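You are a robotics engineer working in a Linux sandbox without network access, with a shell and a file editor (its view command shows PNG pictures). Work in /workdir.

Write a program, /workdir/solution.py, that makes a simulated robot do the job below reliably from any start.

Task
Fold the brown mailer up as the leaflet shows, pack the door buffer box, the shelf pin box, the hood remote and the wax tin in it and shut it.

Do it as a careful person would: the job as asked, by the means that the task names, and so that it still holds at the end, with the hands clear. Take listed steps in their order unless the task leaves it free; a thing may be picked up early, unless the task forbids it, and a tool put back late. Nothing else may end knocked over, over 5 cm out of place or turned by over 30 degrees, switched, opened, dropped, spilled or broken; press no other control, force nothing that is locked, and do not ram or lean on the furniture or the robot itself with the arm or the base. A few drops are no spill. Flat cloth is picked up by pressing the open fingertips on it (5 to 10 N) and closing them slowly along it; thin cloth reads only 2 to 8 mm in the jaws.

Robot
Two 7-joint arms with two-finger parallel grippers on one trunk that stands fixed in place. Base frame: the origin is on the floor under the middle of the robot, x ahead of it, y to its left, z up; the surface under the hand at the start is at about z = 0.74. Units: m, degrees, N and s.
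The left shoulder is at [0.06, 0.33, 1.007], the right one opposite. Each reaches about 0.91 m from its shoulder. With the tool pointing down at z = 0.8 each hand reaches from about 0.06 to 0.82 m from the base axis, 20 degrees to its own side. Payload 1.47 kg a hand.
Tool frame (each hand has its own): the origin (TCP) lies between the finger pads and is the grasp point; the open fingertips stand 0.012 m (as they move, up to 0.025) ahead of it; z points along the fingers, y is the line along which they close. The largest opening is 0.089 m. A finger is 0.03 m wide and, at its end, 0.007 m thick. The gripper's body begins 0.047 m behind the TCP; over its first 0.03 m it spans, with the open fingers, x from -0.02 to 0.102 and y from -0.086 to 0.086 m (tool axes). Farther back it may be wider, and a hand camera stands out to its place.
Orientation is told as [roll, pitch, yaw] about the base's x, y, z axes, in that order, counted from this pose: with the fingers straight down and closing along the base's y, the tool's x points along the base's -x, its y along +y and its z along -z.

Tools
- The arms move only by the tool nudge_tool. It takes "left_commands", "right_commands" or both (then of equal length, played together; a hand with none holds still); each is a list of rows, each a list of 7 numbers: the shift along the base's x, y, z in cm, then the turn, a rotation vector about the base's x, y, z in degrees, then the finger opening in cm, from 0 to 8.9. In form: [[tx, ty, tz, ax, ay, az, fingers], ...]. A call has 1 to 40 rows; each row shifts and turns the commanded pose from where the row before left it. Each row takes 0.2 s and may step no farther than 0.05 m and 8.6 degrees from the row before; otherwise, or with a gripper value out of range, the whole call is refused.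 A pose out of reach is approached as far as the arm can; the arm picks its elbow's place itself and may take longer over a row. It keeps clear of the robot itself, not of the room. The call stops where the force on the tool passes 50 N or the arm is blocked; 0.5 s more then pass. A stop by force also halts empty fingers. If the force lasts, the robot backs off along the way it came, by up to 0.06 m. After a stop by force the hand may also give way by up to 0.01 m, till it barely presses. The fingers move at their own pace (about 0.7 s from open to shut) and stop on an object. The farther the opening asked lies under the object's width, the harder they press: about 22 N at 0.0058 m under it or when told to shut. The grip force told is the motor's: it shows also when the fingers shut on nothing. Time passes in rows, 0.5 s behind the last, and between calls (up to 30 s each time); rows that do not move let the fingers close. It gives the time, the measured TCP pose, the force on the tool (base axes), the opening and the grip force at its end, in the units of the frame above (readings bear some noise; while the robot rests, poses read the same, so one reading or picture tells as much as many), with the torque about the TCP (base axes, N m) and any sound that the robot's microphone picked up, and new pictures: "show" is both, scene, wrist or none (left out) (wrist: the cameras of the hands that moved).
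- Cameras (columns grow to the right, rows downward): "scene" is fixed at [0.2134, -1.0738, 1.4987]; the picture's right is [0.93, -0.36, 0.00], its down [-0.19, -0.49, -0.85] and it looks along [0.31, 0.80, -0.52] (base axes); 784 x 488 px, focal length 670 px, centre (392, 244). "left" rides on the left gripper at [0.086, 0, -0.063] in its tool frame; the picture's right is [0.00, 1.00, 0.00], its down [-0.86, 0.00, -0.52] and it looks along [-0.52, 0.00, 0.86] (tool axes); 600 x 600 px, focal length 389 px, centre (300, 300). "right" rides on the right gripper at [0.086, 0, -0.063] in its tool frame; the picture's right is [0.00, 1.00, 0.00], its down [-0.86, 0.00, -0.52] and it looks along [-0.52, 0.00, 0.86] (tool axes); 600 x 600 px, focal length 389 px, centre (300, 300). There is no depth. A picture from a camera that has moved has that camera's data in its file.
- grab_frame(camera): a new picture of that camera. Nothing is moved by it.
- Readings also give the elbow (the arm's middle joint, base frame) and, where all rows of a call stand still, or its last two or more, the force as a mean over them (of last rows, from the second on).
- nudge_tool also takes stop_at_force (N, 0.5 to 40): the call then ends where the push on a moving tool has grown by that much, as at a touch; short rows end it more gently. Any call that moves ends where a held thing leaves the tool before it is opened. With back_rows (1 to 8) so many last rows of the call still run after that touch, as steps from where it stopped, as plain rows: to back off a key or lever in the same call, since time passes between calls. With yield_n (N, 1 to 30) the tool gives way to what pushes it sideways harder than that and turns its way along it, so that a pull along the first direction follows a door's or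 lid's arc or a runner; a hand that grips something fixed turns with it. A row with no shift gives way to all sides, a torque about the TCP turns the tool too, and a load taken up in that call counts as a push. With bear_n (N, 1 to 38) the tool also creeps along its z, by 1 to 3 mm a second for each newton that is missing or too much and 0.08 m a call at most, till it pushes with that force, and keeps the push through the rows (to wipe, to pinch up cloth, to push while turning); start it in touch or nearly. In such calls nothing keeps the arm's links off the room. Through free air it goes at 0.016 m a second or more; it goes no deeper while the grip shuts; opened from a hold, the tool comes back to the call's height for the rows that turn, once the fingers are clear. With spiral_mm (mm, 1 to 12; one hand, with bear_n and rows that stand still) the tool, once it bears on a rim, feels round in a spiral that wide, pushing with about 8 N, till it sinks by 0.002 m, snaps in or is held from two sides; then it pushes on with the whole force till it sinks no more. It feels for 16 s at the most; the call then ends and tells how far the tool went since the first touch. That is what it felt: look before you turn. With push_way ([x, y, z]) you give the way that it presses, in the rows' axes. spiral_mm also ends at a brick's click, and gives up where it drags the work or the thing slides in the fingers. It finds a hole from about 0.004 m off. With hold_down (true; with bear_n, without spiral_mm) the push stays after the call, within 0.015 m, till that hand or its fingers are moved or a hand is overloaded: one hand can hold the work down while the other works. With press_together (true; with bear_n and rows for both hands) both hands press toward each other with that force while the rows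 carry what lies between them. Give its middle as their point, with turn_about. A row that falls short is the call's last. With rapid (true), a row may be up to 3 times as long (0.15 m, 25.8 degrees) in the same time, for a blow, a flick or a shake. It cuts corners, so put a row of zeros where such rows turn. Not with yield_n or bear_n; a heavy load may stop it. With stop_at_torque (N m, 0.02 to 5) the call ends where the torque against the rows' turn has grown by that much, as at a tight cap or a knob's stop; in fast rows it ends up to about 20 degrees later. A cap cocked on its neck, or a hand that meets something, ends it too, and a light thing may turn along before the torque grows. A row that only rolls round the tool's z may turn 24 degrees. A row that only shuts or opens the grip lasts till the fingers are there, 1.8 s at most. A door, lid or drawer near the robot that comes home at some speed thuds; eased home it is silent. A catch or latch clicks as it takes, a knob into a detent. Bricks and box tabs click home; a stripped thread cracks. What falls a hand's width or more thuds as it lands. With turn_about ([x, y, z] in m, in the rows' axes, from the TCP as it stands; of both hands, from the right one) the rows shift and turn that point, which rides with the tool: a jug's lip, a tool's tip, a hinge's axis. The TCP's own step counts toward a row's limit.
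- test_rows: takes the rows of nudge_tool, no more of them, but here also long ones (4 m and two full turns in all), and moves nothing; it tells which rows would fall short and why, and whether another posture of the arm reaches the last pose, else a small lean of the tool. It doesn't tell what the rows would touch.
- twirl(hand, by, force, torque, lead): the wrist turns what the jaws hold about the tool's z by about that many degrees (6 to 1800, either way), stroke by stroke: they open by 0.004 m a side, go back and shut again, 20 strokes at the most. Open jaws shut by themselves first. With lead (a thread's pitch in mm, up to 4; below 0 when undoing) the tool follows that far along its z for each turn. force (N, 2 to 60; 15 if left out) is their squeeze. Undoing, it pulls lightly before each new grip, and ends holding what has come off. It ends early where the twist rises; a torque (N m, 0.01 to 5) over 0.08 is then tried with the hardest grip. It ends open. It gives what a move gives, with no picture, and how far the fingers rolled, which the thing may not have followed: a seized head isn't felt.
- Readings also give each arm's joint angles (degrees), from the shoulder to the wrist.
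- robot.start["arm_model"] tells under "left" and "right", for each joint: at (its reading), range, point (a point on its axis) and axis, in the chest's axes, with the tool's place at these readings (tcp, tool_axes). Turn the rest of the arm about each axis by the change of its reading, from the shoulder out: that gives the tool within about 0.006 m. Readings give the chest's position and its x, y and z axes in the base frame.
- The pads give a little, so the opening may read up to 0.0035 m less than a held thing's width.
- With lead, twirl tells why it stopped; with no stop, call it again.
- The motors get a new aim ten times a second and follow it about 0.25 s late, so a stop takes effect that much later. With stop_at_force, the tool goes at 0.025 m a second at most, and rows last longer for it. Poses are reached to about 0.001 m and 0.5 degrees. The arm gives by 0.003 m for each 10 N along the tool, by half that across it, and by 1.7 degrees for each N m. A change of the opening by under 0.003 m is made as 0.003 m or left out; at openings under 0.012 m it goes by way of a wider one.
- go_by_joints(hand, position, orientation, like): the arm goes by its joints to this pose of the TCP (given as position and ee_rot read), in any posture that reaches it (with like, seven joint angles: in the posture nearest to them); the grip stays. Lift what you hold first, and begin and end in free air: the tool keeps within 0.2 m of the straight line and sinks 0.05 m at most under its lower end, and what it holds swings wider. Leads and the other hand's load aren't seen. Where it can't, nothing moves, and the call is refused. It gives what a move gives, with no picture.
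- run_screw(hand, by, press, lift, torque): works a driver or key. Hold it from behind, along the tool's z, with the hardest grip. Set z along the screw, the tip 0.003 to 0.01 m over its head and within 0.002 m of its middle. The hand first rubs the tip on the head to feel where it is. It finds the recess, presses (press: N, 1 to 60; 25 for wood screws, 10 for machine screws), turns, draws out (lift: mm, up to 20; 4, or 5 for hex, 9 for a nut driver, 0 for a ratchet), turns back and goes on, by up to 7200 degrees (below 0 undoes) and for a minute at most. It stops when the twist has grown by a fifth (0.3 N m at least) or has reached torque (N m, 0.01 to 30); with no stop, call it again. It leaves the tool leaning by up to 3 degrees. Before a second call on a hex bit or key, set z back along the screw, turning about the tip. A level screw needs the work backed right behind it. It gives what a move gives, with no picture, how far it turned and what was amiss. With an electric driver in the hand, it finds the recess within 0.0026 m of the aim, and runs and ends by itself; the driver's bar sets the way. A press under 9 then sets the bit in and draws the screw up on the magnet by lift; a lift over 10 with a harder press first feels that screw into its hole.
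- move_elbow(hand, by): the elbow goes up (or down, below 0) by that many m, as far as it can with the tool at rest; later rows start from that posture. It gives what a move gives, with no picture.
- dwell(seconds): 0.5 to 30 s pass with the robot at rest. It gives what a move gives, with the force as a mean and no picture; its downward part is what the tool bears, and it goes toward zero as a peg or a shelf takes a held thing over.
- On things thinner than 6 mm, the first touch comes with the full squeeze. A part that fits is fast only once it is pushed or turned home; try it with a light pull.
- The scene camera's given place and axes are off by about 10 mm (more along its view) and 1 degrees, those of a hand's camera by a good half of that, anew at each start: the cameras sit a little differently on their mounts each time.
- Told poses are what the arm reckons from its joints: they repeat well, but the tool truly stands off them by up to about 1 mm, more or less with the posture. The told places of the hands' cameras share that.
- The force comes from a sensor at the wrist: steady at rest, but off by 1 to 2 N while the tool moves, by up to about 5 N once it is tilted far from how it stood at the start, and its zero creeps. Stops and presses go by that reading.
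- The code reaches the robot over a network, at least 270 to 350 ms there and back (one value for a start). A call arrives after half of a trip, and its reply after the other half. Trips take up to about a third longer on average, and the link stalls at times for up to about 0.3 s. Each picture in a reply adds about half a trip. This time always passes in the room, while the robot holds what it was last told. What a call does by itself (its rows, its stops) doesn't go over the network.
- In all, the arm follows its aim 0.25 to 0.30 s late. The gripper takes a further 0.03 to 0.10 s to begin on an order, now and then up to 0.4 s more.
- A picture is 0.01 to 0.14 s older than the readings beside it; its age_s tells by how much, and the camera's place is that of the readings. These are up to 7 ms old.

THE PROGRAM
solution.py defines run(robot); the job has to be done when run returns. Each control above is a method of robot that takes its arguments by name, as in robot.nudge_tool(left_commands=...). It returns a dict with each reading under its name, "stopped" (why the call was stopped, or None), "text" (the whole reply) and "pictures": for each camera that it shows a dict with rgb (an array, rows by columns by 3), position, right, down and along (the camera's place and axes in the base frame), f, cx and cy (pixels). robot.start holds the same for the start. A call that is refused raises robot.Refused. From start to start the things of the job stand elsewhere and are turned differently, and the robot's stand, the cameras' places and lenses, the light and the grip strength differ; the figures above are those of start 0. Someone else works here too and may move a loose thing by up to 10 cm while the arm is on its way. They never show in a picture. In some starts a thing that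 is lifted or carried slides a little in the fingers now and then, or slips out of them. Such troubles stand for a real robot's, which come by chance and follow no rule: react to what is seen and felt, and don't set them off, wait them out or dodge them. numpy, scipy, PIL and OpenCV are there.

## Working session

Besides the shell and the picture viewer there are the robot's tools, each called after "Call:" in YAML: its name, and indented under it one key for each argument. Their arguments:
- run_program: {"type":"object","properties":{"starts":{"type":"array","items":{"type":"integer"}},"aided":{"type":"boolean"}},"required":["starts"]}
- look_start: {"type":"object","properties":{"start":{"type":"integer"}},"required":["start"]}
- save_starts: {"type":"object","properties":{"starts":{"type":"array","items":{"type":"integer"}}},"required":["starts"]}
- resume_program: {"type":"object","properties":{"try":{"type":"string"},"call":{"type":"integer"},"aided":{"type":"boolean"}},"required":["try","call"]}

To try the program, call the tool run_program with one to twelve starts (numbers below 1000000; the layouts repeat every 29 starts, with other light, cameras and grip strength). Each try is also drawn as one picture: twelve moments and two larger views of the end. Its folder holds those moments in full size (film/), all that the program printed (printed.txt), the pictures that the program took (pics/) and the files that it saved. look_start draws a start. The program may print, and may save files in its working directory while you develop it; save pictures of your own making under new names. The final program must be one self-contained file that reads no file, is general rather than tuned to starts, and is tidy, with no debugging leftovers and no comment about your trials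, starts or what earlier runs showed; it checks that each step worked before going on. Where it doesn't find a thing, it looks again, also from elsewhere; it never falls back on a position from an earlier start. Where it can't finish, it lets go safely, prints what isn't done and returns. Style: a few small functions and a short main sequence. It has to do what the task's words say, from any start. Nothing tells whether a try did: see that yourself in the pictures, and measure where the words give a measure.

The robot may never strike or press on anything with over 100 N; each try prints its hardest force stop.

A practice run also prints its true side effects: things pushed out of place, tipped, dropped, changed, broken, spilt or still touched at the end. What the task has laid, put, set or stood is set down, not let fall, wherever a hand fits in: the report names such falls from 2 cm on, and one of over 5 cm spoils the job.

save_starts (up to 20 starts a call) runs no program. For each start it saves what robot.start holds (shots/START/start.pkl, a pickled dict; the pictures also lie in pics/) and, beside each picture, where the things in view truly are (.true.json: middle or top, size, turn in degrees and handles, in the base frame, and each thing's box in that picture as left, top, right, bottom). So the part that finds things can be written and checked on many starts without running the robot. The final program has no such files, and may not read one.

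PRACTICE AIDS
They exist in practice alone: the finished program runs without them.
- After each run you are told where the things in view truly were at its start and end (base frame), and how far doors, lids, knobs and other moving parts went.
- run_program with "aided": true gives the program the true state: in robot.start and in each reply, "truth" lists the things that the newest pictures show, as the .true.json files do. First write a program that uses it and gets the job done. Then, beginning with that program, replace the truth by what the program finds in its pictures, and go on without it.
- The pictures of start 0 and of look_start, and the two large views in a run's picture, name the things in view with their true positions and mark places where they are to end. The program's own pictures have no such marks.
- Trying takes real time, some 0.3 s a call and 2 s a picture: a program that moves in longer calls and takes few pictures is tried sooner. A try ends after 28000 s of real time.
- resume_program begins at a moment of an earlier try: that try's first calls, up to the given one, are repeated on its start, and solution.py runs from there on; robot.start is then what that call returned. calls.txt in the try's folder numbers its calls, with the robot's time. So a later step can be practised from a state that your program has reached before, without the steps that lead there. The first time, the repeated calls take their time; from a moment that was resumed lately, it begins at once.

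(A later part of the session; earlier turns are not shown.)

```bash
cd /workdir; cat src/c_bot.py; cat src/g_pack.py
```

```text
# ---------------------------------------------------------------- the robot

def shoulder(h):
    return vec(60, 330 * h, 1007)


def outward(h, point):
    return level(azimuth_of(point - shoulder(h)))


def fill_in(poses, step, turn):
    """The poses after the first, with more between them where they lie too far apart for a row."""
    path = []
    for a, b in zip(poses, poses[1:]):
        twist = turn_of(b.axes @ a.axes.T)
        count = max(1, int(np.ceil(max(np.linalg.norm(b.at - a.at) / step, np.linalg.norm(twist) / turn) - 1e-6)))
        path += [Pose(a.at + (b.at - a.at) * k, Rotation.from_rotvec(twist * k, degrees=True).as_matrix() @ a.axes,
                      a.width + (b.width - a.width) * k) for k in np.arange(1, count + 1) / count]
    return path


def row(a, b):
    return np.r_[(b.at - a.at) / 10, turn_of(b.axes @ a.axes.T), np.clip(b.width, 0, OPEN) / 10].tolist()


def swing(h, start, goal):
    """The way between two poses on which the wrist rolls the way round that it can."""
    rolls, leans = (np.array(part) for part in zip(*[(roll_of(h, p.axes), lean_of(p.axes)) for p in (start, goal)]))
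    return [Pose(start.at + (goal.at - start.at) * k, leaning(-h * (rolls @ (1 - k, k)), (1 - k, k) @ leans),
                 goal.width) for k in np.linspace(0, 1, int(np.ptp(rolls) / 90) + 2)[1:]]


class Bot:
    """The robot in mm, with the pose that each hand was last told."""

    def __init__(self, robot):
        self.robot, self.reply = robot, robot.start
        self.cameras = {h: Camera() for h in BOTH}
        self.aim = {h: self.pose(h) for h in BOTH}
        self.bearing = {}  # the force of a hand that holds the work down
        self.clicks = 0

    def read(self, h, name):
        return np.array(self.reply[f'{NAME[h]}_{name}'])

    def pose(self, h):
        axes = Rotation.from_euler('xyz', self.read(h, 'ee_rot'), degrees=True).as_matrix() @ TOOL_DOWN
        return Pose(self.read(h, 'position') * 1000, axes, min(float(self.read(h, 'width')) * 1000, OPEN))

    def force(self, h):
        return self.read(h, 'contact_force')

    def tip(self, h):
        at, axes, width = self.pose(h)
        return at + axes[:, 2] * tip_length(width)

    def aim_here(self, h):
        self.aim[h] = self.pose(h).opened(self.aim[h].width)

    def fell_short(self, h):
        pose, aim = self.pose(h), self.aim[h]
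        return (np.linalg.norm(pose.at - aim.at) > 5 + np.linalg.norm(self.force(h))
                or np.linalg.norm(turn_of(pose.axes @ aim.axes.T)) > 4)

    def move_both(self, ways, step=35, turn=7, **options):
        """Lead each hand through its poses. Tells whether they got to the end."""
        paths = {h: fill_in([self.aim[h], *way], step, turn) for h, way in ways.items()}
        count = max(map(len, paths.values()))
        self.bearing = {h: force for h, force in self.bearing.items() if h not in ways}
        for first in range(0, count, 40):
            rows = {}
            for h, path in paths.items():
                poses = [self.aim[h]] + [path[min(i, len(path) - 1)] for i in range(first, min(first + 40, count))]
                rows[NAME[h] + '_commands'], self.aim[h] = list(map(row, poses, poses[1:])), poses[-1]
            self.reply = self.robot.nudge_tool(**rows, **options)
            self.clicks += 'click' in self.reply['text']
            short = [h for h in paths if self.reply['stopped'] or 'bear_n' not in options and self.fell_short(h)]
            for h in paths if 'bear_n' in options else short:
                self.aim_here(h)
            if short:
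                self.bear_again()
                return False
        return True

    def move(self, h, *way, **options):
        return self.move_both({h: way}, **options)

    def shift(self, h, by, **options):
        return self.move(h, self.aim[h].shifted(by), **options)

    def grip(self, h, width):
        self.move(h, self.aim[h].opened(width))
        return self.pose(h).width

    def travel(self, stops):
        """Take each hand through free air by way of its stops. Tells whether they got there."""
        ways = {h: [pose for a, b in zip([self.aim[h], *way], way) for pose in swing(h, a, b)]
                for h, way in stops.items()}
        arrived = self.move_both(ways, turn=8.4)
        for h in stops:
            if np.linalg.norm(self.pose(h).at - self.aim[h].at) > 1.8:  # the robot has dropped a part of some move
                self.aim_here(h)
        return arrived

    def jump(self, h, pose):
        """Go to the pose by the joints, with the elbow high and well away from the other arm."""
        angles = Rotation.from_matrix(pose.axes @ TOOL_DOWN).as_euler('xyz', degrees=True)
        like = [5, -10, 0, 110, 0, 75, 10 - roll_of(h, pose.axes)]
        try:
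            self.reply = self.robot.go_by_joints(hand=NAME[h], position=(pose.at / 1000).tolist(),
                                                 orientation=angles.tolist(), like=like)
            self.aim_here(h)
        except self.robot.Refused:
            self.travel({h: [pose]})

    def view(self, h):
        return View(self.robot.grab_frame(camera=NAME[h])['pictures'][NAME[h]], self.cameras[h])

    def touch(self, h, pose):
        """Lower the hand past the pose till it touches. Tells how high above the pose that was."""
        self.move(h, pose.shifted(6 * UP))
        self.move(h, pose.shifted(-8 * UP), step=1.5, stop_at_force=2.5)
        return self.pose(h).at[2] - pose.at[2]

    def bear(self, h, force):
        """Press down and keep pressing, making up for the way the arm gives outward."""
        give = 0.33 * force * outward(h, self.aim[h].at)
        self.move(h, *[self.aim[h].shifted(-k * give) for k in (0, 0.2, 0.5, 0.75, 0.9, 1, 1, 1, 1, 1)],
                  bear_n=force, hold_down=True, push_way=[0, 0, -1])
        self.bearing[h] = force

    def bear_again(self):
        """A hard stop of one hand makes the other give up its hold."""
        for h, force in list(self.bearing.items()):
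            if self.force(h)[2] < force / 2:
                self.aim_here(h)
                self.bear(h, force)

    def hold(self, h, pose, force):
        self.touch(h, pose)
        self.bear(h, force)

    def let_up(self, hands, height):
        """Ease off what the hands press on, and lift them."""
        goals, ways = {h: self.pose(h).opened(self.aim[h].width).shifted(height * UP) for h in hands}, {}
        for h in hands:
            ease = max(self.force(h)[2], 0) * (0.33 * outward(h, self.aim[h].at) + UP / 1.5)
            ways[h] = [self.aim[h].shifted(k * ease) for k in (0.25, 0.5, 0.75, 1, 1)]
        self.move_both(ways)
        for _ in range(3):
            for h in hands:
                self.aim_here(h)
            if self.move_both({h: [goal] for h, goal in goals.items()}, step=12):
                return


def pressed(h, pose, depth):
    """The aim that presses down at the pose, making up for the way the arm gives outward."""
    return pose.shifted(-depth * (UP + 0.45 * outward(h, pose.at)))


# ---------------------------------------------------------------- packing

# In the order of packing: where the hand has room to set a thing down, and where it is pushed to from there.
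# The places leave the walls free for the lid's wings and tuck flap.
STOWAGE = {'hood remote': (vec(-5, 26, 0), vec(-5, 61, 0)), 'door buffer box': (vec(-5, -25, 0), vec(-5, -55, 0)),
           'shelf pin box': (vec(4, 5, 0), vec(34, 5, 0)), 'wax tin': (vec(-21, 5, 0), vec(-21, 5, 0))}
HINGE = vec(59, 0, 64.5)  # of the lid


def inside(u, v=0):
    """The hand's attitude with its fingertips at this place in the box: leaning clear of the lid and the walls."""
    return leaning(180, [ramp(u, [-5, 4, 35], [0, -5, -18]), ramp(v, [-70, -45, 45, 70], [14, 0, 0, -14])])


def hold_rim(bot, frame, h):
    """Press on a side wall, one fingertip lying across it."""
    pose = frame.pose((-28, h * 106, 67), attitude(h * 90, 10, h * 90), 36)
    bot.move(h, pose.shifted(frame.axes @ (-20, h * 40, 60)), pose.shifted(15 * UP))
    bot.touch(h, pose)
    bot.shift(h, frame.axes @ (0, -h * 2, -2))
    bot.bear(h, 28)


def lid_point(lid, tuck, along, out=0):
    """A point on the tuck flap (on the lid, where `along` is below 0), `out` off the card's middle."""
    def way(angle):
        return vec(-sin(angle), 0, cos(angle))

    angle = lid + tuck * (along > 0)
    return HINGE + 115 * way(lid) + along * way(angle) + out * way(angle - 90)


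def stand_lid_up(bot, scene):
    """Bend a lid that leans over the box back, far enough for it to spring upright."""
    def pose(lid):
        return against(frame, lid_point(lid, 0, -25) + (0, 55, 0), level(180), attitude(180, 30, 155))

    frame, start = scene.frame, scene.folds['lid']
    park(bot, frame, {LEFT: 180, RIGHT: -90}, 160, 0)
    hold_rim(bot, frame, RIGHT)
    clear = pose(start + 16)
    bot.move(LEFT, clear.shifted(frame.axes @ (-20, 120, 0)), clear)
    bot.move(LEFT, pose(0), pose(-9 - 0.8 * start), clear, step=8)
    bot.shift(LEFT, frame.axes @ (-20, 120, 0))
    bot.let_up([RIGHT], 50)
    scene.check([{'lid': 1}])


def push_home(bot, frame, h, thing):
    """Push the thing along the box's floor with the fingertips, from where it was set down to its place."""
    def behind(at, gap):
        reach, width = (thing.length / 2 + 15, 20) if way[0] else (thing.width / 2 + 12, 0)
        return frame.pose(at - way * (reach + gap) + 8 * UP, inside(spot[0]), width)

    spot, place = STOWAGE[thing.name]
    way = np.sign(place - spot)
    if way.any():
        bot.move(h, behind(spot, 6).shifted(28 * UP))
        if bot.move(h, behind(spot, 6), step=10, stop_at_force=8):
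            bot.move(h, behind(place, 0), behind(place, 8), step=8, stop_at_force=8)


def find_packed(bot, scene, h, name, floor):
    """Take the hand up, and see what lies in the box and where this thing is; `floor` tells where it was set down."""
    frame, aim, likely = scene.frame, bot.aim[h], None
    bot.move(h, aim.shifted(frame.axes @ (-5, 0, 45)), aim.shifted(frame.axes @ (-15, 0, 0)).at_height(190))
    if abs(frame.local(aim.at)[1]) < LANE - 30:
        bot.travel({h: [frame.pose((-38, h * 6, 150), attitude(-h * 90), OPEN)]})
        views = [bot.view(h)]
        scene.check()
        for each, thing in scene.things.items():
            if thing.floor:
                scene.things[each] = search_thing(each, views, around(thing.frame, 60, 3), thing.floor) or thing
        thing = search_thing(name, views, around(scene.frame, 120, 3), floor or 3, 0.35)
        likely = thing if thing and scene.in_box(thing) else None
    if likely and floor:
        scene.things[name] = likely
    else:
        scene.search(name, likely)


def set_in(bot, frame, h, goal):
    """Carry what the hand holds round the lid and over the wall, and lower it to the goal; where that fails,
    stand it on the table again. Tells whether it stands in the box."""
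    lifted, high = bot.aim[h].shifted(32 * UP), goal.at[2] - TABLE + 76
    beside = [lifted._replace(at=frame.world((u, h * LANE, lifted.at[2] - TABLE)), axes=axes)
              for u, axes in ((frame.local(lifted.at)[0], lifted.axes), (-10, goal.axes))]
    over = [beside[1].at_height(high), goal.shifted(frame.axes @ (-10, 0, 76)), goal.at_height(high)]
    if bot.move(h, lifted) and bot.travel({h: beside}) and bot.move(h, *over) and holds(bot, h):
        if lower(bot, h, goal) < 22:
            return True
    if holds(bot, h):
        bot.move(h, bot.aim[h].at_height(high), over[0], beside[1])
        lower(bot, h, beside[1].shifted(-32 * UP))
    return False


def carry_in(bot, scene, name):
    """Beside the pin box's ends there is no room for fingers: they stop over its neighbours and let it slide out."""
    frame, spot, no_room = scene.frame, STOWAGE[name][0], name == 'shelf pin box'
    height = 6 if abs(spot[1]) < 10 else 3
    h, thing = pick(bot, scene, name, height)
    if reach_of(h, thing.frame.origin) > FAR:
        return put_aside(bot, scene, h, thing, work_zone(frame, frame))
    goal = frame.pose(spot + (26 if no_room else height + 3) * UP, inside(spot[0]), thing.width)
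    taken = any(each.floor and np.linalg.norm(frame.local(each.frame.origin) - spot) < 35
                for each in scene.things.values())
    floor = set_in(bot, frame, h, goal.opened(bot.aim[h].width)) * (20 if taken else 3)
    bot.grip(h, thing.width + 5)
    if floor == 3:
        bot.shift(h, (13 if no_room else 30) * UP)
        push_home(bot, frame, h, thing)
    find_packed(bot, scene, h, name, floor)


def put_right(bot, scene, name):
    """Slide a thing that lies at the wrong place in the box to its own."""
    frame, thing, place = scene.frame, scene.things[name], STOWAGE[name][1]
    park(bot, frame, {RIGHT: 180}, 160, 0)
    slide(bot, RIGHT, thing, frame.world(place) - thing.frame.origin,
          [frame.axes @ inside(u, v) for u, v, _ in (frame.local(thing.frame.origin), place)])
    find_packed(bot, scene, RIGHT, name, 3)


def pack(bot, scene, name):
    until(lambda: scene.things[name].floor, partial(carry_in, bot, scene, name), f'packing the {name}', 6)
    for _ in range(3):
        astray = [each for each, thing in scene.things.items() if thing.floor == 3
                  and np.any(abs(scene.frame.local(thing.frame.origin) - STOWAGE[each][1]) > (9, 5.5, 1))]
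        if astray:
            put_right(bot, scene, astray[0])


# ---------------------------------------------------------------- shutting the lid

def wing_pose(frame, s, angle, gap=0):
    angles, tilt = [0, 90, 130, 165], rot((0, 1, 0), ramp(angle, [0, 15, 90, 160], [0, -8, 0, 7]))
    axes = leaning(180, [ramp(angle, angles, [0, 0, -8, -18]), s * ramp(angle, angles, [24, 25, 22, 8])])
    behind = tilt @ level(s * angle)
    point = tilt @ (55 * UP + 40 * level(s * (angle + 90))) + HINGE + (0, s * 86.5, 0)
    return against(frame, point + gap * behind, behind, axes)


def fold_wing(bot, scene, s):
    frame, start = scene.frame, scene.folds['wing', s]
    park(bot, frame, {s: 180, -s: -s * 90}, width=0)
    hold_rim(bot, frame, -s)
    first = wing_pose(frame, s, start, 14)
    bot.move(s, first.shifted(frame.axes @ (-60, s * 90, 30)), first.shifted(frame.axes @ (5, s * 70, 15)), first)
    bot.move(s, *[wing_pose(frame, s, a) for a in span(start, 163, 5)], step=12)
    bot.move(s, *[wing_pose(frame, s, a) for a in span(155, 70, 8)])
    bot.shift(s, frame.axes @ (-20, s * 60, 20))
    bot.let_up([-s], 50)
    scene.check(any_angle(('wing', s), 86, 130))


def fork_pose(frame, angle, width=6, up=0):
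    return frame.pose(lid_point(0, angle, 26 + up) + (0, 60, 0), rot((0, 1, 0), -angle) @ attitude(-90, 4, 90), width)


def crease_tuck(bot, scene):
    """Take the tuck flap between the fingers and twist it over."""
    frame, start = scene.frame, scene.folds['tuck']
    park(bot, frame, {LEFT: -90, RIGHT: -90}, width=24)
    hold_rim(bot, frame, RIGHT)
    bot.move(LEFT, bot.aim[LEFT].at_height(290), fork_pose(frame, start, 24, 45), fork_pose(frame, start, 24))
    bot.grip(LEFT, 6)
    bot.move(LEFT, *[fork_pose(frame, a) for a in (*span(start, 105, 5), *span(100, 55, 6))])
    bot.move(LEFT, fork_pose(frame, 55, 20), fork_pose(frame, 55, 20, 55))
    bot.move(LEFT, frame.pose((-40, 120, 275), attitude(-90), 20))
    bot.let_up([RIGHT], 50)
    scene.check(any_angle('tuck', 56))


def between(frame, front, back):
    """The left hand's two fingertips at these points."""
    apart = back - front
    return frame.pose((front + back) / 2 + (0, 45, 0), attitude(90, azimuth_of(apart[::2]), 180), np.linalg.norm(apart))


def bending_pose(frame, lid, tuck, back_off=0):
    """One finger behind the lid, the other drawing the tuck flap toward it."""
    front = lid_point(0, tuck, ramp(tuck, [80, 100], [36, 41]), ramp(tuck, [55, 90], [5, 1.5])) + back_off * UP
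    return between(frame, *[HINGE + rot((0, 1, 0), -lid) @ (each - HINGE) for each in (front, vec(63, 0, front[2]))])


def leading_pose(frame, lid):
    tuck, on_tuck, on_lid = (ramp(lid, [0, 30, 60, 68, 74], each) for each in (
        [117, 117, 116, 114, 113], [41, 37, 35, 32, 28], [18, 35, 44, 46, 46]))
    return between(frame, lid_point(lid, tuck, on_tuck, 1.5), lid_point(lid, 0, -on_lid, 1.5))


def pushing_pose(frame, lid):
    back = lid_point(lid, 0, -46, 1.5)
    return between(frame, back - (68, 0, 0), back)


def check_lid(bot, scene):
    """A lid that is nearly shut is measured from behind, where its front edge shows against the table."""
    scene.check(any_angle('lid', 90), [{'tuck': 90}, {'tuck': 60}])
    if scene.folds['lid'] > 70:
        bot.travel({RIGHT: [scene.frame.pose((50, 0, 160), attitude(0), OPEN)]})
        mailer = Mailer(scene.frame, {**scene.folds, 'lid': 85, ('wing', LEFT): 90, ('wing', RIGHT): 90})
        scene.mailer, _ = fit_mailer([bot.view(RIGHT)], mailer, ['lid'])
        park(bot, scene.frame, {RIGHT: -90}, 250)


def shut_lid(bot, scene):
    """Lead the lid down with its tuck flap drawn in, let the flap go behind the front wall and press the lid home."""
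    frame, start = scene.frame, scene.folds['lid']
    park(bot, frame, {LEFT: 90, RIGHT: -90})
    hold_rim(bot, frame, RIGHT)
    bot.move(LEFT, bot.aim[LEFT].at_height(290), *[bending_pose(frame, start, 55, gap) for gap in (45, 25)])
    bot.move(LEFT, *[bending_pose(frame, start, a) for a in span(55, 117, 5)], step=10)
    bot.move(LEFT, *[leading_pose(frame, a) for a in span(start, 74, 3)], step=8, turn=4)
    bot.move(LEFT, pushing_pose(frame, 74), step=5, turn=4)
    bot.move(LEFT, *[pushing_pose(frame, a) for a in span(74, 90, 3)])
    for _ in range(2):
        bot.shift(LEFT, (64 - frame.local(bot.tip(LEFT))[2]) * UP, step=2, stop_at_force=12)
    bot.move(LEFT, bot.aim[LEFT].shifted(10 * UP), bot.aim[LEFT].shifted(70 * UP), step=10)
    bot.let_up([RIGHT], 50)
    check_lid(bot, scene)


# ---------------------------------------------------------------- the job

def the_steps(bot, scene):
    """In the leaflet's order: what is to be done, how it is seen to be done, and how it is done."""
    def bent(angle, *names):
        return lambda: all(scene.folds[name] > angle for name in names)

    def with_room(action, *side):
        return lambda: (clear_away(bot, scene, scene.frame), action(bot, scene, *side))

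    yield 'bringing the blank to the edge', partial(in_place, scene), partial(drag, bot, scene), 9
    yield 'folding the front wall', bent(55, 'front'), with_room(fold_front), 3
    yield 'lifting the lid', bent(22, 'back'), with_room(lift_back), 4
    yield 'folding the back wall', bent(55, 'back'), with_room(fold_back), 3
    for s in (RIGHT, LEFT):
        yield f'folding the {NAME[s]} ears', bent(62, ('back ear', s), ('front ear', s)), with_room(fold_ears, s), 3
    for s in (RIGHT, LEFT):
        yield f'rolling the {NAME[s]} wall in', lambda s=s: flap_angle(scene, s) > 250, with_room(fold_side, s), 4
    yield 'standing the lid upright', lambda: scene.folds['lid'] < 4, partial(stand_lid_up, bot, scene), 3
    for name in STOWAGE:
        yield f'packing the {name}', lambda name=name: scene.things[name].floor, partial(pack, bot, scene, name), 2
    for s in (RIGHT, LEFT):
        yield f'folding the {NAME[s]} wing', bent(66, ('wing', s)), partial(fold_wing, bot, scene, s), 3
    yield 'creasing the tuck flap', bent(40, 'tuck'), partial(crease_tuck, bot, scene), 3
    yield 'shutting the lid', bent(85, 'lid'), partial(shut_lid, bot, scene), 3


def let_go(bot):
    """Set down whatever a hand holds, and take both hands up."""
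    for h in BOTH:
        if bot.aim[h].width and holds(bot, h):
            lower(bot, h, bot.aim[h].at_height(28))
            bot.grip(h, bot.pose(h).width + 8)
    bot.let_up(BOTH, 80)


def run(robot):
    bot, steps = Bot(robot), [('the whole job',)]
    try:
        steps = list(the_steps(bot, Scene(bot)))
        while steps:
            what, done, action, tries = steps[0]
            until(done, action, what, tries)
            steps.pop(0)
        print('The mailer is folded, packed and shut.')
    except (Failed, robot.Refused) as trouble:
        print(f'Stopped: {trouble}. Not done:', ', '.join(step[0] for step in steps))
        let_go(bot)
```

```bash
cd /workdir; cat dev/log.py; cat dev/e.py; cat dev/x.py; cat dev/roll2.py; cat src/d_scene.py
```

```text
# ======== dev layer
import pickle, time, traceback
np.set_printoptions(precision=1, suppress=True, linewidth=200)
Frame.__repr__ = lambda s: f'F({s.x:.1f},{s.y:.1f},{s.yaw:.1f})'
TR = {}; TRUTHS={}
import builtins
LOG=open('log.txt','w')
def print(*a,**k): builtins.print(*a,**{**k,'file':LOG},flush=True)
def resumed(bot,run):
    d=pickle.load(open(f'/workdir/runs/{run}/scene.pkl','rb')); sc=Scene.__new__(Scene); sc.bot=bot
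    for h in BOTH: bot.cameras[h].error,bot.cameras[h].gain=d['cams'][h]
    sc.edge=Frame(d['edge'][0],0,d['edge'][1]); sh=DESK.points.shape[:2]; sc.table=np.unpackbits(d['table'])[:sh[0]*sh[1]].reshape(sh)>0
    for c in ('scene','left','right'): bot.robot.grab_frame(camera=c)
    F,A=truth_mailer(); sc.mailer=Mailer(F,{k:v for k,v in A.items() if abs(v)>2}); sc.goal=work_place(sc); sc.things={}
    for n in KINDS:
        t=TR.get(n)
        if t: c=np.array(t['centre'])*1000; sc.things[n]=Thing(n,Frame(c[0],c[1],t['yaw']+90*(n in('hood remote','shelf pin box'))),3*(abs(F.local(c))[:2]<(59,95)).all())
    SC.append(sc); report(0,sc); return sc
def guarded(f):
    try: f()
    except Exception as e: print('FAILED',repr(e),[f'{f.name}:{f.lineno}' for f in traceback.extract_tb(e.__traceback__) if f.name not in ('g','<lambda>','until')]); builtins.print('FAILED')
def short(k): return (''.join(w[0] for w in k[0].split())+k[0][1]*(k[0] in('top','wing'))+'RxL'[k[1]+1]) if isinstance(k,tuple) else k[0]
def tkey(n):
    w=n.split(); s={'left':1,'right':-1}.get(w[0])
    if s is None: return w[0]
    return ({'front':'front ear','back':'back ear','outer':'outer','inner':'inner','wall':'top','lid':'wing'}[w[1]],s)
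def truth_mailer():
    T=TR
    if 'brown mailer' not in T: return None
    m=T['brown mailer']; F=Frame(m['centre'][0]*1000,m['centre'][1]*1000,wrap(m['yaw']+90))
    if 'left outer wall' in T and 'right outer wall' in T:
        d=np.array(T['left outer wall']['pivot'])-np.array(T['right outer wall']['pivot']); F=Frame(F.x,F.y,wrap(azimuth_of(d)-90))
    a={tkey(k):t['now'] for k,t in T.items() if 'now' in t}
    for k,t in T.items():
        if k.endswith(' ear') and k.split()[1] not in a:
            ax=np.array(t['axis']); ax=ax*np.sign(ax[2]+1e-9); a[k.split()[1]]=np.degrees(np.arctan2(ax[2],(F.axes.T@ax)[0]*(1 if 'back' in k else -1))) if ax[2]>.1 else 0
    return F,a
def within(n):
    import inspect
    return any(f.function==n for f in inspect.stack(0)[:9])
class Spy:
    def __init__(s,r): s.r=r; s.start=r.start; s.Refused=r.Refused; s.n=0
    def __getattr__(s,k):
        def call(**kw):
            rep=getattr(s.r,k)(**kw); s.n+=1
            if k=='grab_frame' and rep.get('truth'):
                tr=rep['truth']; tr=tr['things'] if isinstance(tr,dict) else tr
                TR.update({t['name'].replace('brown mailer ',''):t for t in tr})
                TRUTHS[s.n]=(kw['camera'],tr,list(rep['pictures'][kw['camera']]['position'])); pickle.dump(TRUTHS,open('truths.pkl','wb'))
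            for l in rep['text'].split('\n'):
                if k!='grab_frame' and not within('let_up') and l and not l.startswith(('t:','left_','right_','chest','pictures')) and 'joints allow' not in l and 'changed by as much' not in l and not ('stop_at_force' in kw and 'grown' in l) and not l.startswith(QUIET): print(f'  >{s.n}',l[:150])
            if k!='grab_frame': trace(s.n,k,kw,rep)
            return rep
        return call
TRACE=open('trace.txt','w'); SC=[]
def trace(n,k,kw,rep):
    import inspect
    F=SC[0].frame if SC else BASE; b=Bot.__new__(Bot); b.reply=rep
    names=[f.function for f in inspect.stack(0)[2:9] if f.function not in ('move','move_both','shift','g','<lambda>','until','do_job','f','with_room','guarded','run','<module>')][:2]
    o=f'{n} t{rep["t"]:.0f} '+'<'.join(names)+' '+(rep['stopped'] or '')[:12]
    for h in BOTH:
        mv=NAME[h]+'_commands' in kw or kw.get('hand')==NAME[h]
        if mv or np.linalg.norm(b.force(h))>2: o+=f" |{NAME[h][0].upper() if mv else NAME[h][0]} {F.local(b.tip(h))} F{F.axes.T@b.force(h)} w{b.pose(h).width:.0f}"+(f" q{b.read(h,'joint angles').round().astype(int)}" if mv else '')
    tr=rep.get('truth')
    if tr:
        tr=tr['things'] if isinstance(tr,dict) else tr; keepTR=dict(TR); TR.clear(); TR.update({t['name'].replace('brown mailer ',''):t for t in tr})
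        t=truth_mailer(); TR.clear(); TR.update(keepTR)
        if t: o+=f' T{F.local(t[0].origin)[:2]} {wrap(t[0].yaw-F.yaw):.1f} '+' '.join(f'{short(k)}={v:.0f}' for k,v in t[1].items() if abs(v)>2)
    TRACE.write(' '.join(o.split()).replace('[ ','[').replace(' ]',']')+'\n'); TRACE.flush()
QUIET=('hardest press','stops so far')
NOISE='let_up'
def hook(owner,name,after=None,before=None):
    f=getattr(owner,name) if owner else globals()[name]
    def g(*a,**k):
        if before: before(*a)
        r=f(*a,**k)
        if after: after(r,*a)
        return r
    setattr(owner,name,g) if owner else globals().__setitem__(name,g)
def report(seen,sc,*a):
    t=truth_mailer(); f=sc.frame
    if t:
        F,A=t; o=f'err{vec(f.x-F.x,f.y-F.y,wrap(f.yaw-F.yaw))} '+' '.join(f"{short(k)}={v:.0f}/{A.get(k,-99):.0f}" for k,v in sc.folds.items() if abs(v)>.5 or abs(A.get(k,0))>2)
    else: o=' '.join(f"{short(k)}={v:.0f}" for k,v in sc.folds.items() if abs(v)>.5)
    print(f'#{sc.bot.robot.n} {f} {seen or 0:.2f} {o}')
def keep(sc):
    pickle.dump(dict(cams={h:(c.error,c.gain) for h,c in sc.bot.cameras.items()},edge=(sc.edge.x,sc.edge.yaw),table=np.packbits(sc.table)),open('scene.pkl','wb'))
hook(Scene,'check',report,lambda *a:[TR.pop(k) for k in list(TR) if k not in KINDS])
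hook(Scene,'__init__',lambda r,sc,b:(SC.append(sc),report(0,sc),print('edge',sc.edge),keep(sc)))
def thing_seen(r,name,views,chart,*a):
    t=TR.get(name)
    if r is None: print('  not seen',name,t and t['centre'])
    elif t:
        e=vec(r.frame.x-t['centre'][0]*1000,r.frame.y-t['centre'][1]*1000,wrap(2*(r.frame.yaw-t['yaw']-90*(name in('hood remote','shelf pin box'))))/2*(name!='wax tin'))
        if abs(e).max()>3.5: print('  thing off',name,r.frame,e,len(views))
hook(None,'search_thing',thing_seen)
def is_short(r,b,h):
    if r and not within('let_up'): print(f'  SHORT {b.robot.n}',NAME[h],b.pose(h).at-b.aim[h].at,turn_of(b.pose(h).axes@b.aim[h].axes.T),b.force(h),b.read(h,'joint angles').round())
hook(Bot,'fell_short',is_short)
hook(None,'free_spot',lambda r,sc,h,t,z:print(f'#{sc.bot.robot.n} aside',t.name,t.frame,r[:2]))
def rep(bot,F,tag='',hands=BOTH,q=False):
    print(f'  {bot.robot.n}',tag,*[f"|{NAME[h][0]} {F.local(bot.tip(h))} F{F.axes.T@bot.force(h)} w{bot.pose(h).width:.0f}"+(f" q{bot.read(h,'joint angles').round().astype(int)}" if q else '') for h in hands])
for _n in ('drag','fold_front','lift_back','fold_back','fold_ears','fold_side','stand_lid_up','carry_in','put_right','pull_out','fold_wing','crease_tuck','shut_lid'):
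    hook(None,_n,None,lambda b,sc,*a,_n=_n:print(f'== {b.robot.n} {_n}',*[x for x in a if not isinstance(x,Thing)],f't={b.reply.get("t",0):.0f}'))
hook(None,'pry',lambda r,b,*a:r or print('  pry failed',b.robot.n))
hook(None,'fit_mailer',lambda r,v,m,l=(),*a:list(l)==['front','back'] and len(v)==1 and print('  walls',*['%.0f/%.0f'%(r[0].folds[k],truth_mailer()[1].get(k,-99)) for k in l],SC[0].frame.local(r[0].frame.origin)[:2]))
hook(None,'iron_top',lambda r,b,*a:r or print('  iron failed'))
hook(None,'roll_in',lambda r,b,*a:print('  roll_in',r))
hook(None,'lower',lambda r,b,*a:abs(r)>2.5 and print('  lowered',round(r,1)))
def box_seen(r,b,sc,h,name,*a):
    r=sc.things[name]; t=TR.get(name); print('  in box',name,r.floor,sc.frame.local(r.frame.origin)[:2],t and (sc.frame.local(np.array(t['centre'])*1000),t['yaw'],t['tilt']))
hook(None,'find_packed',box_seen)
def boxed(sc):
    sc.mailer.folds.update({'front':90,'back':90,**{(n,s):89 for n in ('front ear','back ear','outer','top','inner') for s in BOTH}}); return sc
hook(None,'check_lid',lambda r,b,sc:report(0,sc))
def do_job(bot,scene):
    for what,done,action,tries in the_steps(bot,scene): until(done,action,what,tries)
hook(None,'draw_apart',None,lambda b,sc,h,t:print(f'== {b.robot.n} draw_apart',t.name,t.frame))
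def run(robot):
    bot=Bot(Spy(robot))
    def f():
        do_job(bot,Scene(bot)); builtins.print('DONE')
    guarded(f)
def run(robot):
    bot=Bot(Spy(robot))
    def f():
        scene=resumed(bot,'090_start650'); scene.folds.update({(n,-1):89 for n in ('front ear','back ear','outer','top','inner')}); scene.check()
        until(lambda:flap_angle(scene,1)>250,lambda:fold_side(bot,scene,1),'left',3)
    guarded(f)
import sys,re,glob
from collections import defaultdict
S=defaultdict(list)
for run in sys.argv[1:]:
  for d in sorted(glob.glob(f'/workdir/runs/{run}_start*')):
    T=[l for l in open(d+'/trace.txt')]; L=open(d+'/log.txt').read()
    res=re.findall(r'roll_in (True|False)',L); k=0
    for i,l in enumerate(T):
        if ' roll_in<' in l and 'roll_in' not in T[i-1]:
            s='R' if '|R' in l else 'L'; g=lambda x,n:int((re.search(rf' {n}=(-?\d+)',x) or [0,'-9'])[1])
            ok=res[k]=='True' if k<len(res) else None; k+=1
            if s=='R': S['iron' in T[i-1],g(T[i],'f')].append(f"{'+' if ok else '-'}{g(T[i],'b')}/{g(T[i+1],'f')}")
for k in sorted(S): print(k,len(S[k]),' '.join(sorted(S[k])))


# ---------------------------------------------------------------- keeping track

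# Where the right hand looks from: its fingertips, its camera's azimuth and its lean toward that.
SURVEY = [((395, -230, 410), 165, 12), ((620, -170, 280), 0, 0), ((560, -114, 305), -90, 0)]
OTHER_LOOKS = [((560, -420, 300), -90, 0), ((640, -300, 300), 180, 0), ((480, -380, 280), 0, 0)]


def look_poses(look):
    (x, y, z), camera, lean = look
    return {h: BASE.pose((x, -h * y, z), attitude(-h * camera, lean, -h * camera), OPEN) for h in BOTH}


def both_views(bot):
    """Pictures from both hands, which are in free air. An elbow that has wandered off is brought back first."""
    for h in BOTH:
        if abs(bot.read(h, 'joint angles')[2]) > 20:
            bot.jump(h, bot.aim[h])
    return [bot.view(h) for h in BOTH]


def views_from(bot, poses):
    high = {h: bot.aim[h].at_height(max(bot.aim[h].at[2] - TABLE, 260)) for h in poses}
    bot.travel({h: [high[h], pose] for h, pose in poses.items()})
    return both_views(bot)


def park(bot, frame, cameras, height=130, width=None):
    """Take the hands up and out beside the mailer, and turn their cameras to these azimuths there."""
    stops = {}
    for h, camera in cameras.items():
        aim = bot.aim[h]
        goal = Pose(frame.world((-15, h * 255, height)), frame.axes @ attitude(camera),
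                    aim.width if width is None else width)
        risen = aim.at_height(max(aim.at[2] - TABLE, 130))
        stops[h] = [risen, risen._replace(at=vec(*goal.at[:2], risen.at[2]),
                                          axes=attitude(-h * roll_of(h, aim.axes))), goal]
    bot.travel(stops)


def any_angle(name, expected, most=110):
    """Choices for a crease: the expected angle first."""
    return [{name: angle} for angle in (expected, *range(0, most + 1, 8))]


class Scene:
    """What is known of the table, the mailer and the things."""

    def __init__(self, bot):
        self.bot = bot
        for h, pose in look_poses(SURVEY[0]).items():
            bot.grip(h, OPEN)
            bot.jump(h, pose)
        views = []
        for look in SURVEY + OTHER_LOOKS:
            views += views_from(bot, look_poses(look))
            if len(views) >= 2 * len(SURVEY):
                self.mailer, seen = fit_mailer(views, search_mailer(views, {}), calibrate=True,
                                               reaches=(24, 16, 10, 6, 4, 3, 3))
                self.things = {name: search_thing(name, views, DESK) for name in KINDS}
                if seen > 0.5 and all(self.things.values()):
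                    break
        else:
            raise Failed('the mailer and the four things were not all found')
        bare = bare_table(views)
        self.edge = near_edge(bare)
        covered = sum(DESK.footprint(each) for each in (self.mailer, *self.things.values()))
        self.table = bare | (distance_from(covered) < 25) & (self.edge.local(DESK.points)[..., 0] > 0)
        self.goal = work_place(self)

    @property
    def frame(self):
        return self.mailer.frame

    @property
    def folds(self):
        return self.mailer.folds

    @property
    def is_box(self):
        return self.folds['outer', LEFT] > 80

    def check(self, *choices):
        """Look at the mailer from both sides; measure its place, and its creases among these choices."""
        height = 340 if self.is_box else 250
        for turn in (0, 45, -45):
            beside = Frame(*self.frame.world(MIDDLE / 2)[:2], self.edge.yaw)
            park(self.bot, beside, {h: h * (90 + turn) for h in BOTH}, height, OPEN)
            views = both_views(self.bot)
            mailer = Mailer(self.frame, {**self.folds, **{k: v for each in choices for k, v in each[0].items()}})
            for _ in range(3):
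                for each in choices:
                    mailer = choose_folds(views, mailer, each)
                loose = [name for name, angle in mailer.folds.items() if angle]
                mailer, seen = fit_mailer(views, slide_mailer(views, mailer), loose)
            if seen > 0.4:
                self.mailer = mailer
                return seen
        raise Failed('the mailer is not as it should be')

    def in_box(self, thing):
        u, v, _ = self.frame.local(thing.frame.origin)
        return abs(u) < 50 and abs(v) < 85 and self.is_box

    def search(self, name, likely=None):
        """Look for a thing from one place after another; a faint match counts only if there is no other."""
        for look in SURVEY[::-1] + OTHER_LOOKS:
            views = views_from(self.bot, look_poses(look))
            for other, thing in self.things.items():
                if other != name and not thing.floor:
                    self.things[other] = search_thing(other, views, around(thing.frame, 180, 3)) or thing
            thing = search_thing(name, views, DESK)
            if thing:
                likely = Thing(name, thing.frame, 3 * self.in_box(thing))
                break
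        if likely is None:
            raise Failed(f'the {name} was not found')
        self.things[name] = likely
        self.check()


def distance_from(mask):
    return cv2.distanceTransform(np.uint8(mask == 0), cv2.DIST_L2, 5) * DESK.step


def until(done, step, what, tries=3):
    """Repeat the step till it is seen to be done."""
    for _ in range(tries):
        if done():
            return
        step()
    if not done():
        raise Failed(f'{what} did not work')
```

```bash
cd /workdir; for r in 090 094 096; do for d in runs/${r}_start*; do echo -n "$(basename $d): "; grep -E "walls|roll_in|iron failed|== .* fold_side" $d/log.txt | sed -E 's/\[.*\]//; s/== [0-9]+ fold_side/|S/; s/ t=[0-9]+//; s/walls//; s/roll_in//' | tr -s ' \n' ' ' ; echo; done; done; python3 dev/roll2.py 090 094 096
```

```text
090_start642: |S -1 84/84 84/85 91/92 88/85 90/92 88/85 88/89 86/85 False False False False |S -1 86/86 81/82 88/89 89/90 True |S 1 True 
090_start644: |S -1 89/89 82/56 90/90 88/56 89/89 87/56 True |S 1 True 
090_start647: |S -1 83/84 83/54 91/91 87/54 88/90 87/54 True |S 1 True 
090_start648: |S -1 86/86 83/56 88/86 89/89 True |S 1 True 
090_start650: |S -1 85/86 85/56 87/86 90/90 87/86 90/90 86/86 88/88 True |S 1 False False False False 
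090_start651: |S -1 85/87 81/55 87/87 89/90 86/87 88/89 True |S 1 True 
090_start652: |S -1 84/86 80/81 89/92 89/89 87/89 86/87 True |S 1 True 
090_start654: |S -1 86/88 81/56 90/92 89/56 87/90 87/56 True |S 1 True 
090_start655: |S -1 89/89 82/55 91/92 90/55 89/89 89/55 88/88 88/55 True |S 1 True 
090_start656: |S -1 87/87 82/56 91/91 89/56 89/89 88/56 88/88 87/56 True |S 1 True 
090_start661: |S -1 82/59 84/85 90/90 89/85 87/88 87/85 True |S 1 True 
090_start663: |S -1 85/86 84/57 91/92 89/57 88/89 86/57 True |S 1 True 
094_start667: |S -1 86/86 83/56 91/92 89/56 90/91 88/56 89/89 87/56 True |S 1 True 
094_start668: |S -1 85/85 83/83 92/92 89/89 91/91 88/89 89/89 87/87 92/92 89/89 91/91 88/89 89/90 86/87 88/90 89/89 True |S 1 True 
094_start669: |S -1 87/87 80/56 91/91 86/56 90/90 86/56 89/89 85/56 False False False False |S -1 88/88 79/79 90/90 87/88 89/89 86/87 87/87 85/86 True |S 1 True 
094_start670: |S -1 88/88 84/56 91/92 89/56 91/92 88/56 89/90 88/56 True |S 1 True 
094_start672: |S -1 88/88 82/83 92/92 89/89 90/91 88/88 89/89 86/87 True |S 1 True 
094_start674: |S -1 87/87 81/58 92/92 88/58 91/91 88/58 89/90 86/58 92/92 89/58 90/91 89/58 89/89 88/58 True |S 1 True 
094_start675: |S -1 85/86 84/57 91/92 89/57 90/91 88/57 89/90 88/57 True |S 1 True 
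094_start678: |S -1 85/86 83/57 91/91 87/57 89/90 86/57 88/88 86/57 True |S 1 True 
094_start679: |S -1 86/87 80/80 91/92 89/89 88/89 87/88 True |S 1 True 
094_start682: |S -1 87/88 81/57 91/92 88/57 90/91 87/57 88/89 86/57 True |S 1 True 
094_start686: |S -1 87/87 84/56 92/92 88/56 91/91 87/56 89/89 84/56 False False False False |S -1 85/85 83/83 90/91 87/87 90/90 86/87 89/89 86/86 True |S 1 True 
094_start687: |S -1 84/84 78/79 90/91 87/79 89/91 87/79 87/88 85/79 True |S 1 True 
096_start701: |S -1 88/88 81/81 91/91 88/88 89/90 87/88 88/88 86/87 True |S 1 True 
096_start705: |S -1 86/88 83/83 88/91 89/83 iron failed |S -1 87/90 84/84 90/92 90/90 89/91 89/90 False False False False |S -1 88/90 83/83 89/92 89/89 89/91 88/89 False False False False |S -1 89/91 81/81 90/92 89/89 88/91 88/89 False False True |S 1 True 
096_start706: 
096_start710: |S -1 84/86 77/78 92/92 86/87 89/90 86/87 88/89 84/85 True |S 1 True 
(False, 87) 1 +87/88
(False, 88) 1 +87/89
(False, 90) 1 +90/90
(False, 91) 19 +87/91 -85/91 -86/91 -86/91 -86/91 -86/91 -87/91 -87/91 -87/91 -87/91 -87/91 -87/91 -88/91 -88/91 -88/91 -88/91 -89/91 -89/91 -89/91
(True, 86) 1 +87/87
(True, 87) 1 +87/90
(True, 88) 4 +86/91 +87/91 +89/88 +89/88
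(True, 89) 10 +84/91 +87/91 +87/91 +87/91 +88/91 +89/89 +89/91 +89/91 -85/91 -86/91
(True, 90) 10 +86/91 +87/91 +87/91 +87/91 +88/91 +88/91 +88/91 +88/91 +88/91 -87/91
(True, 91) 1 -89/91
```

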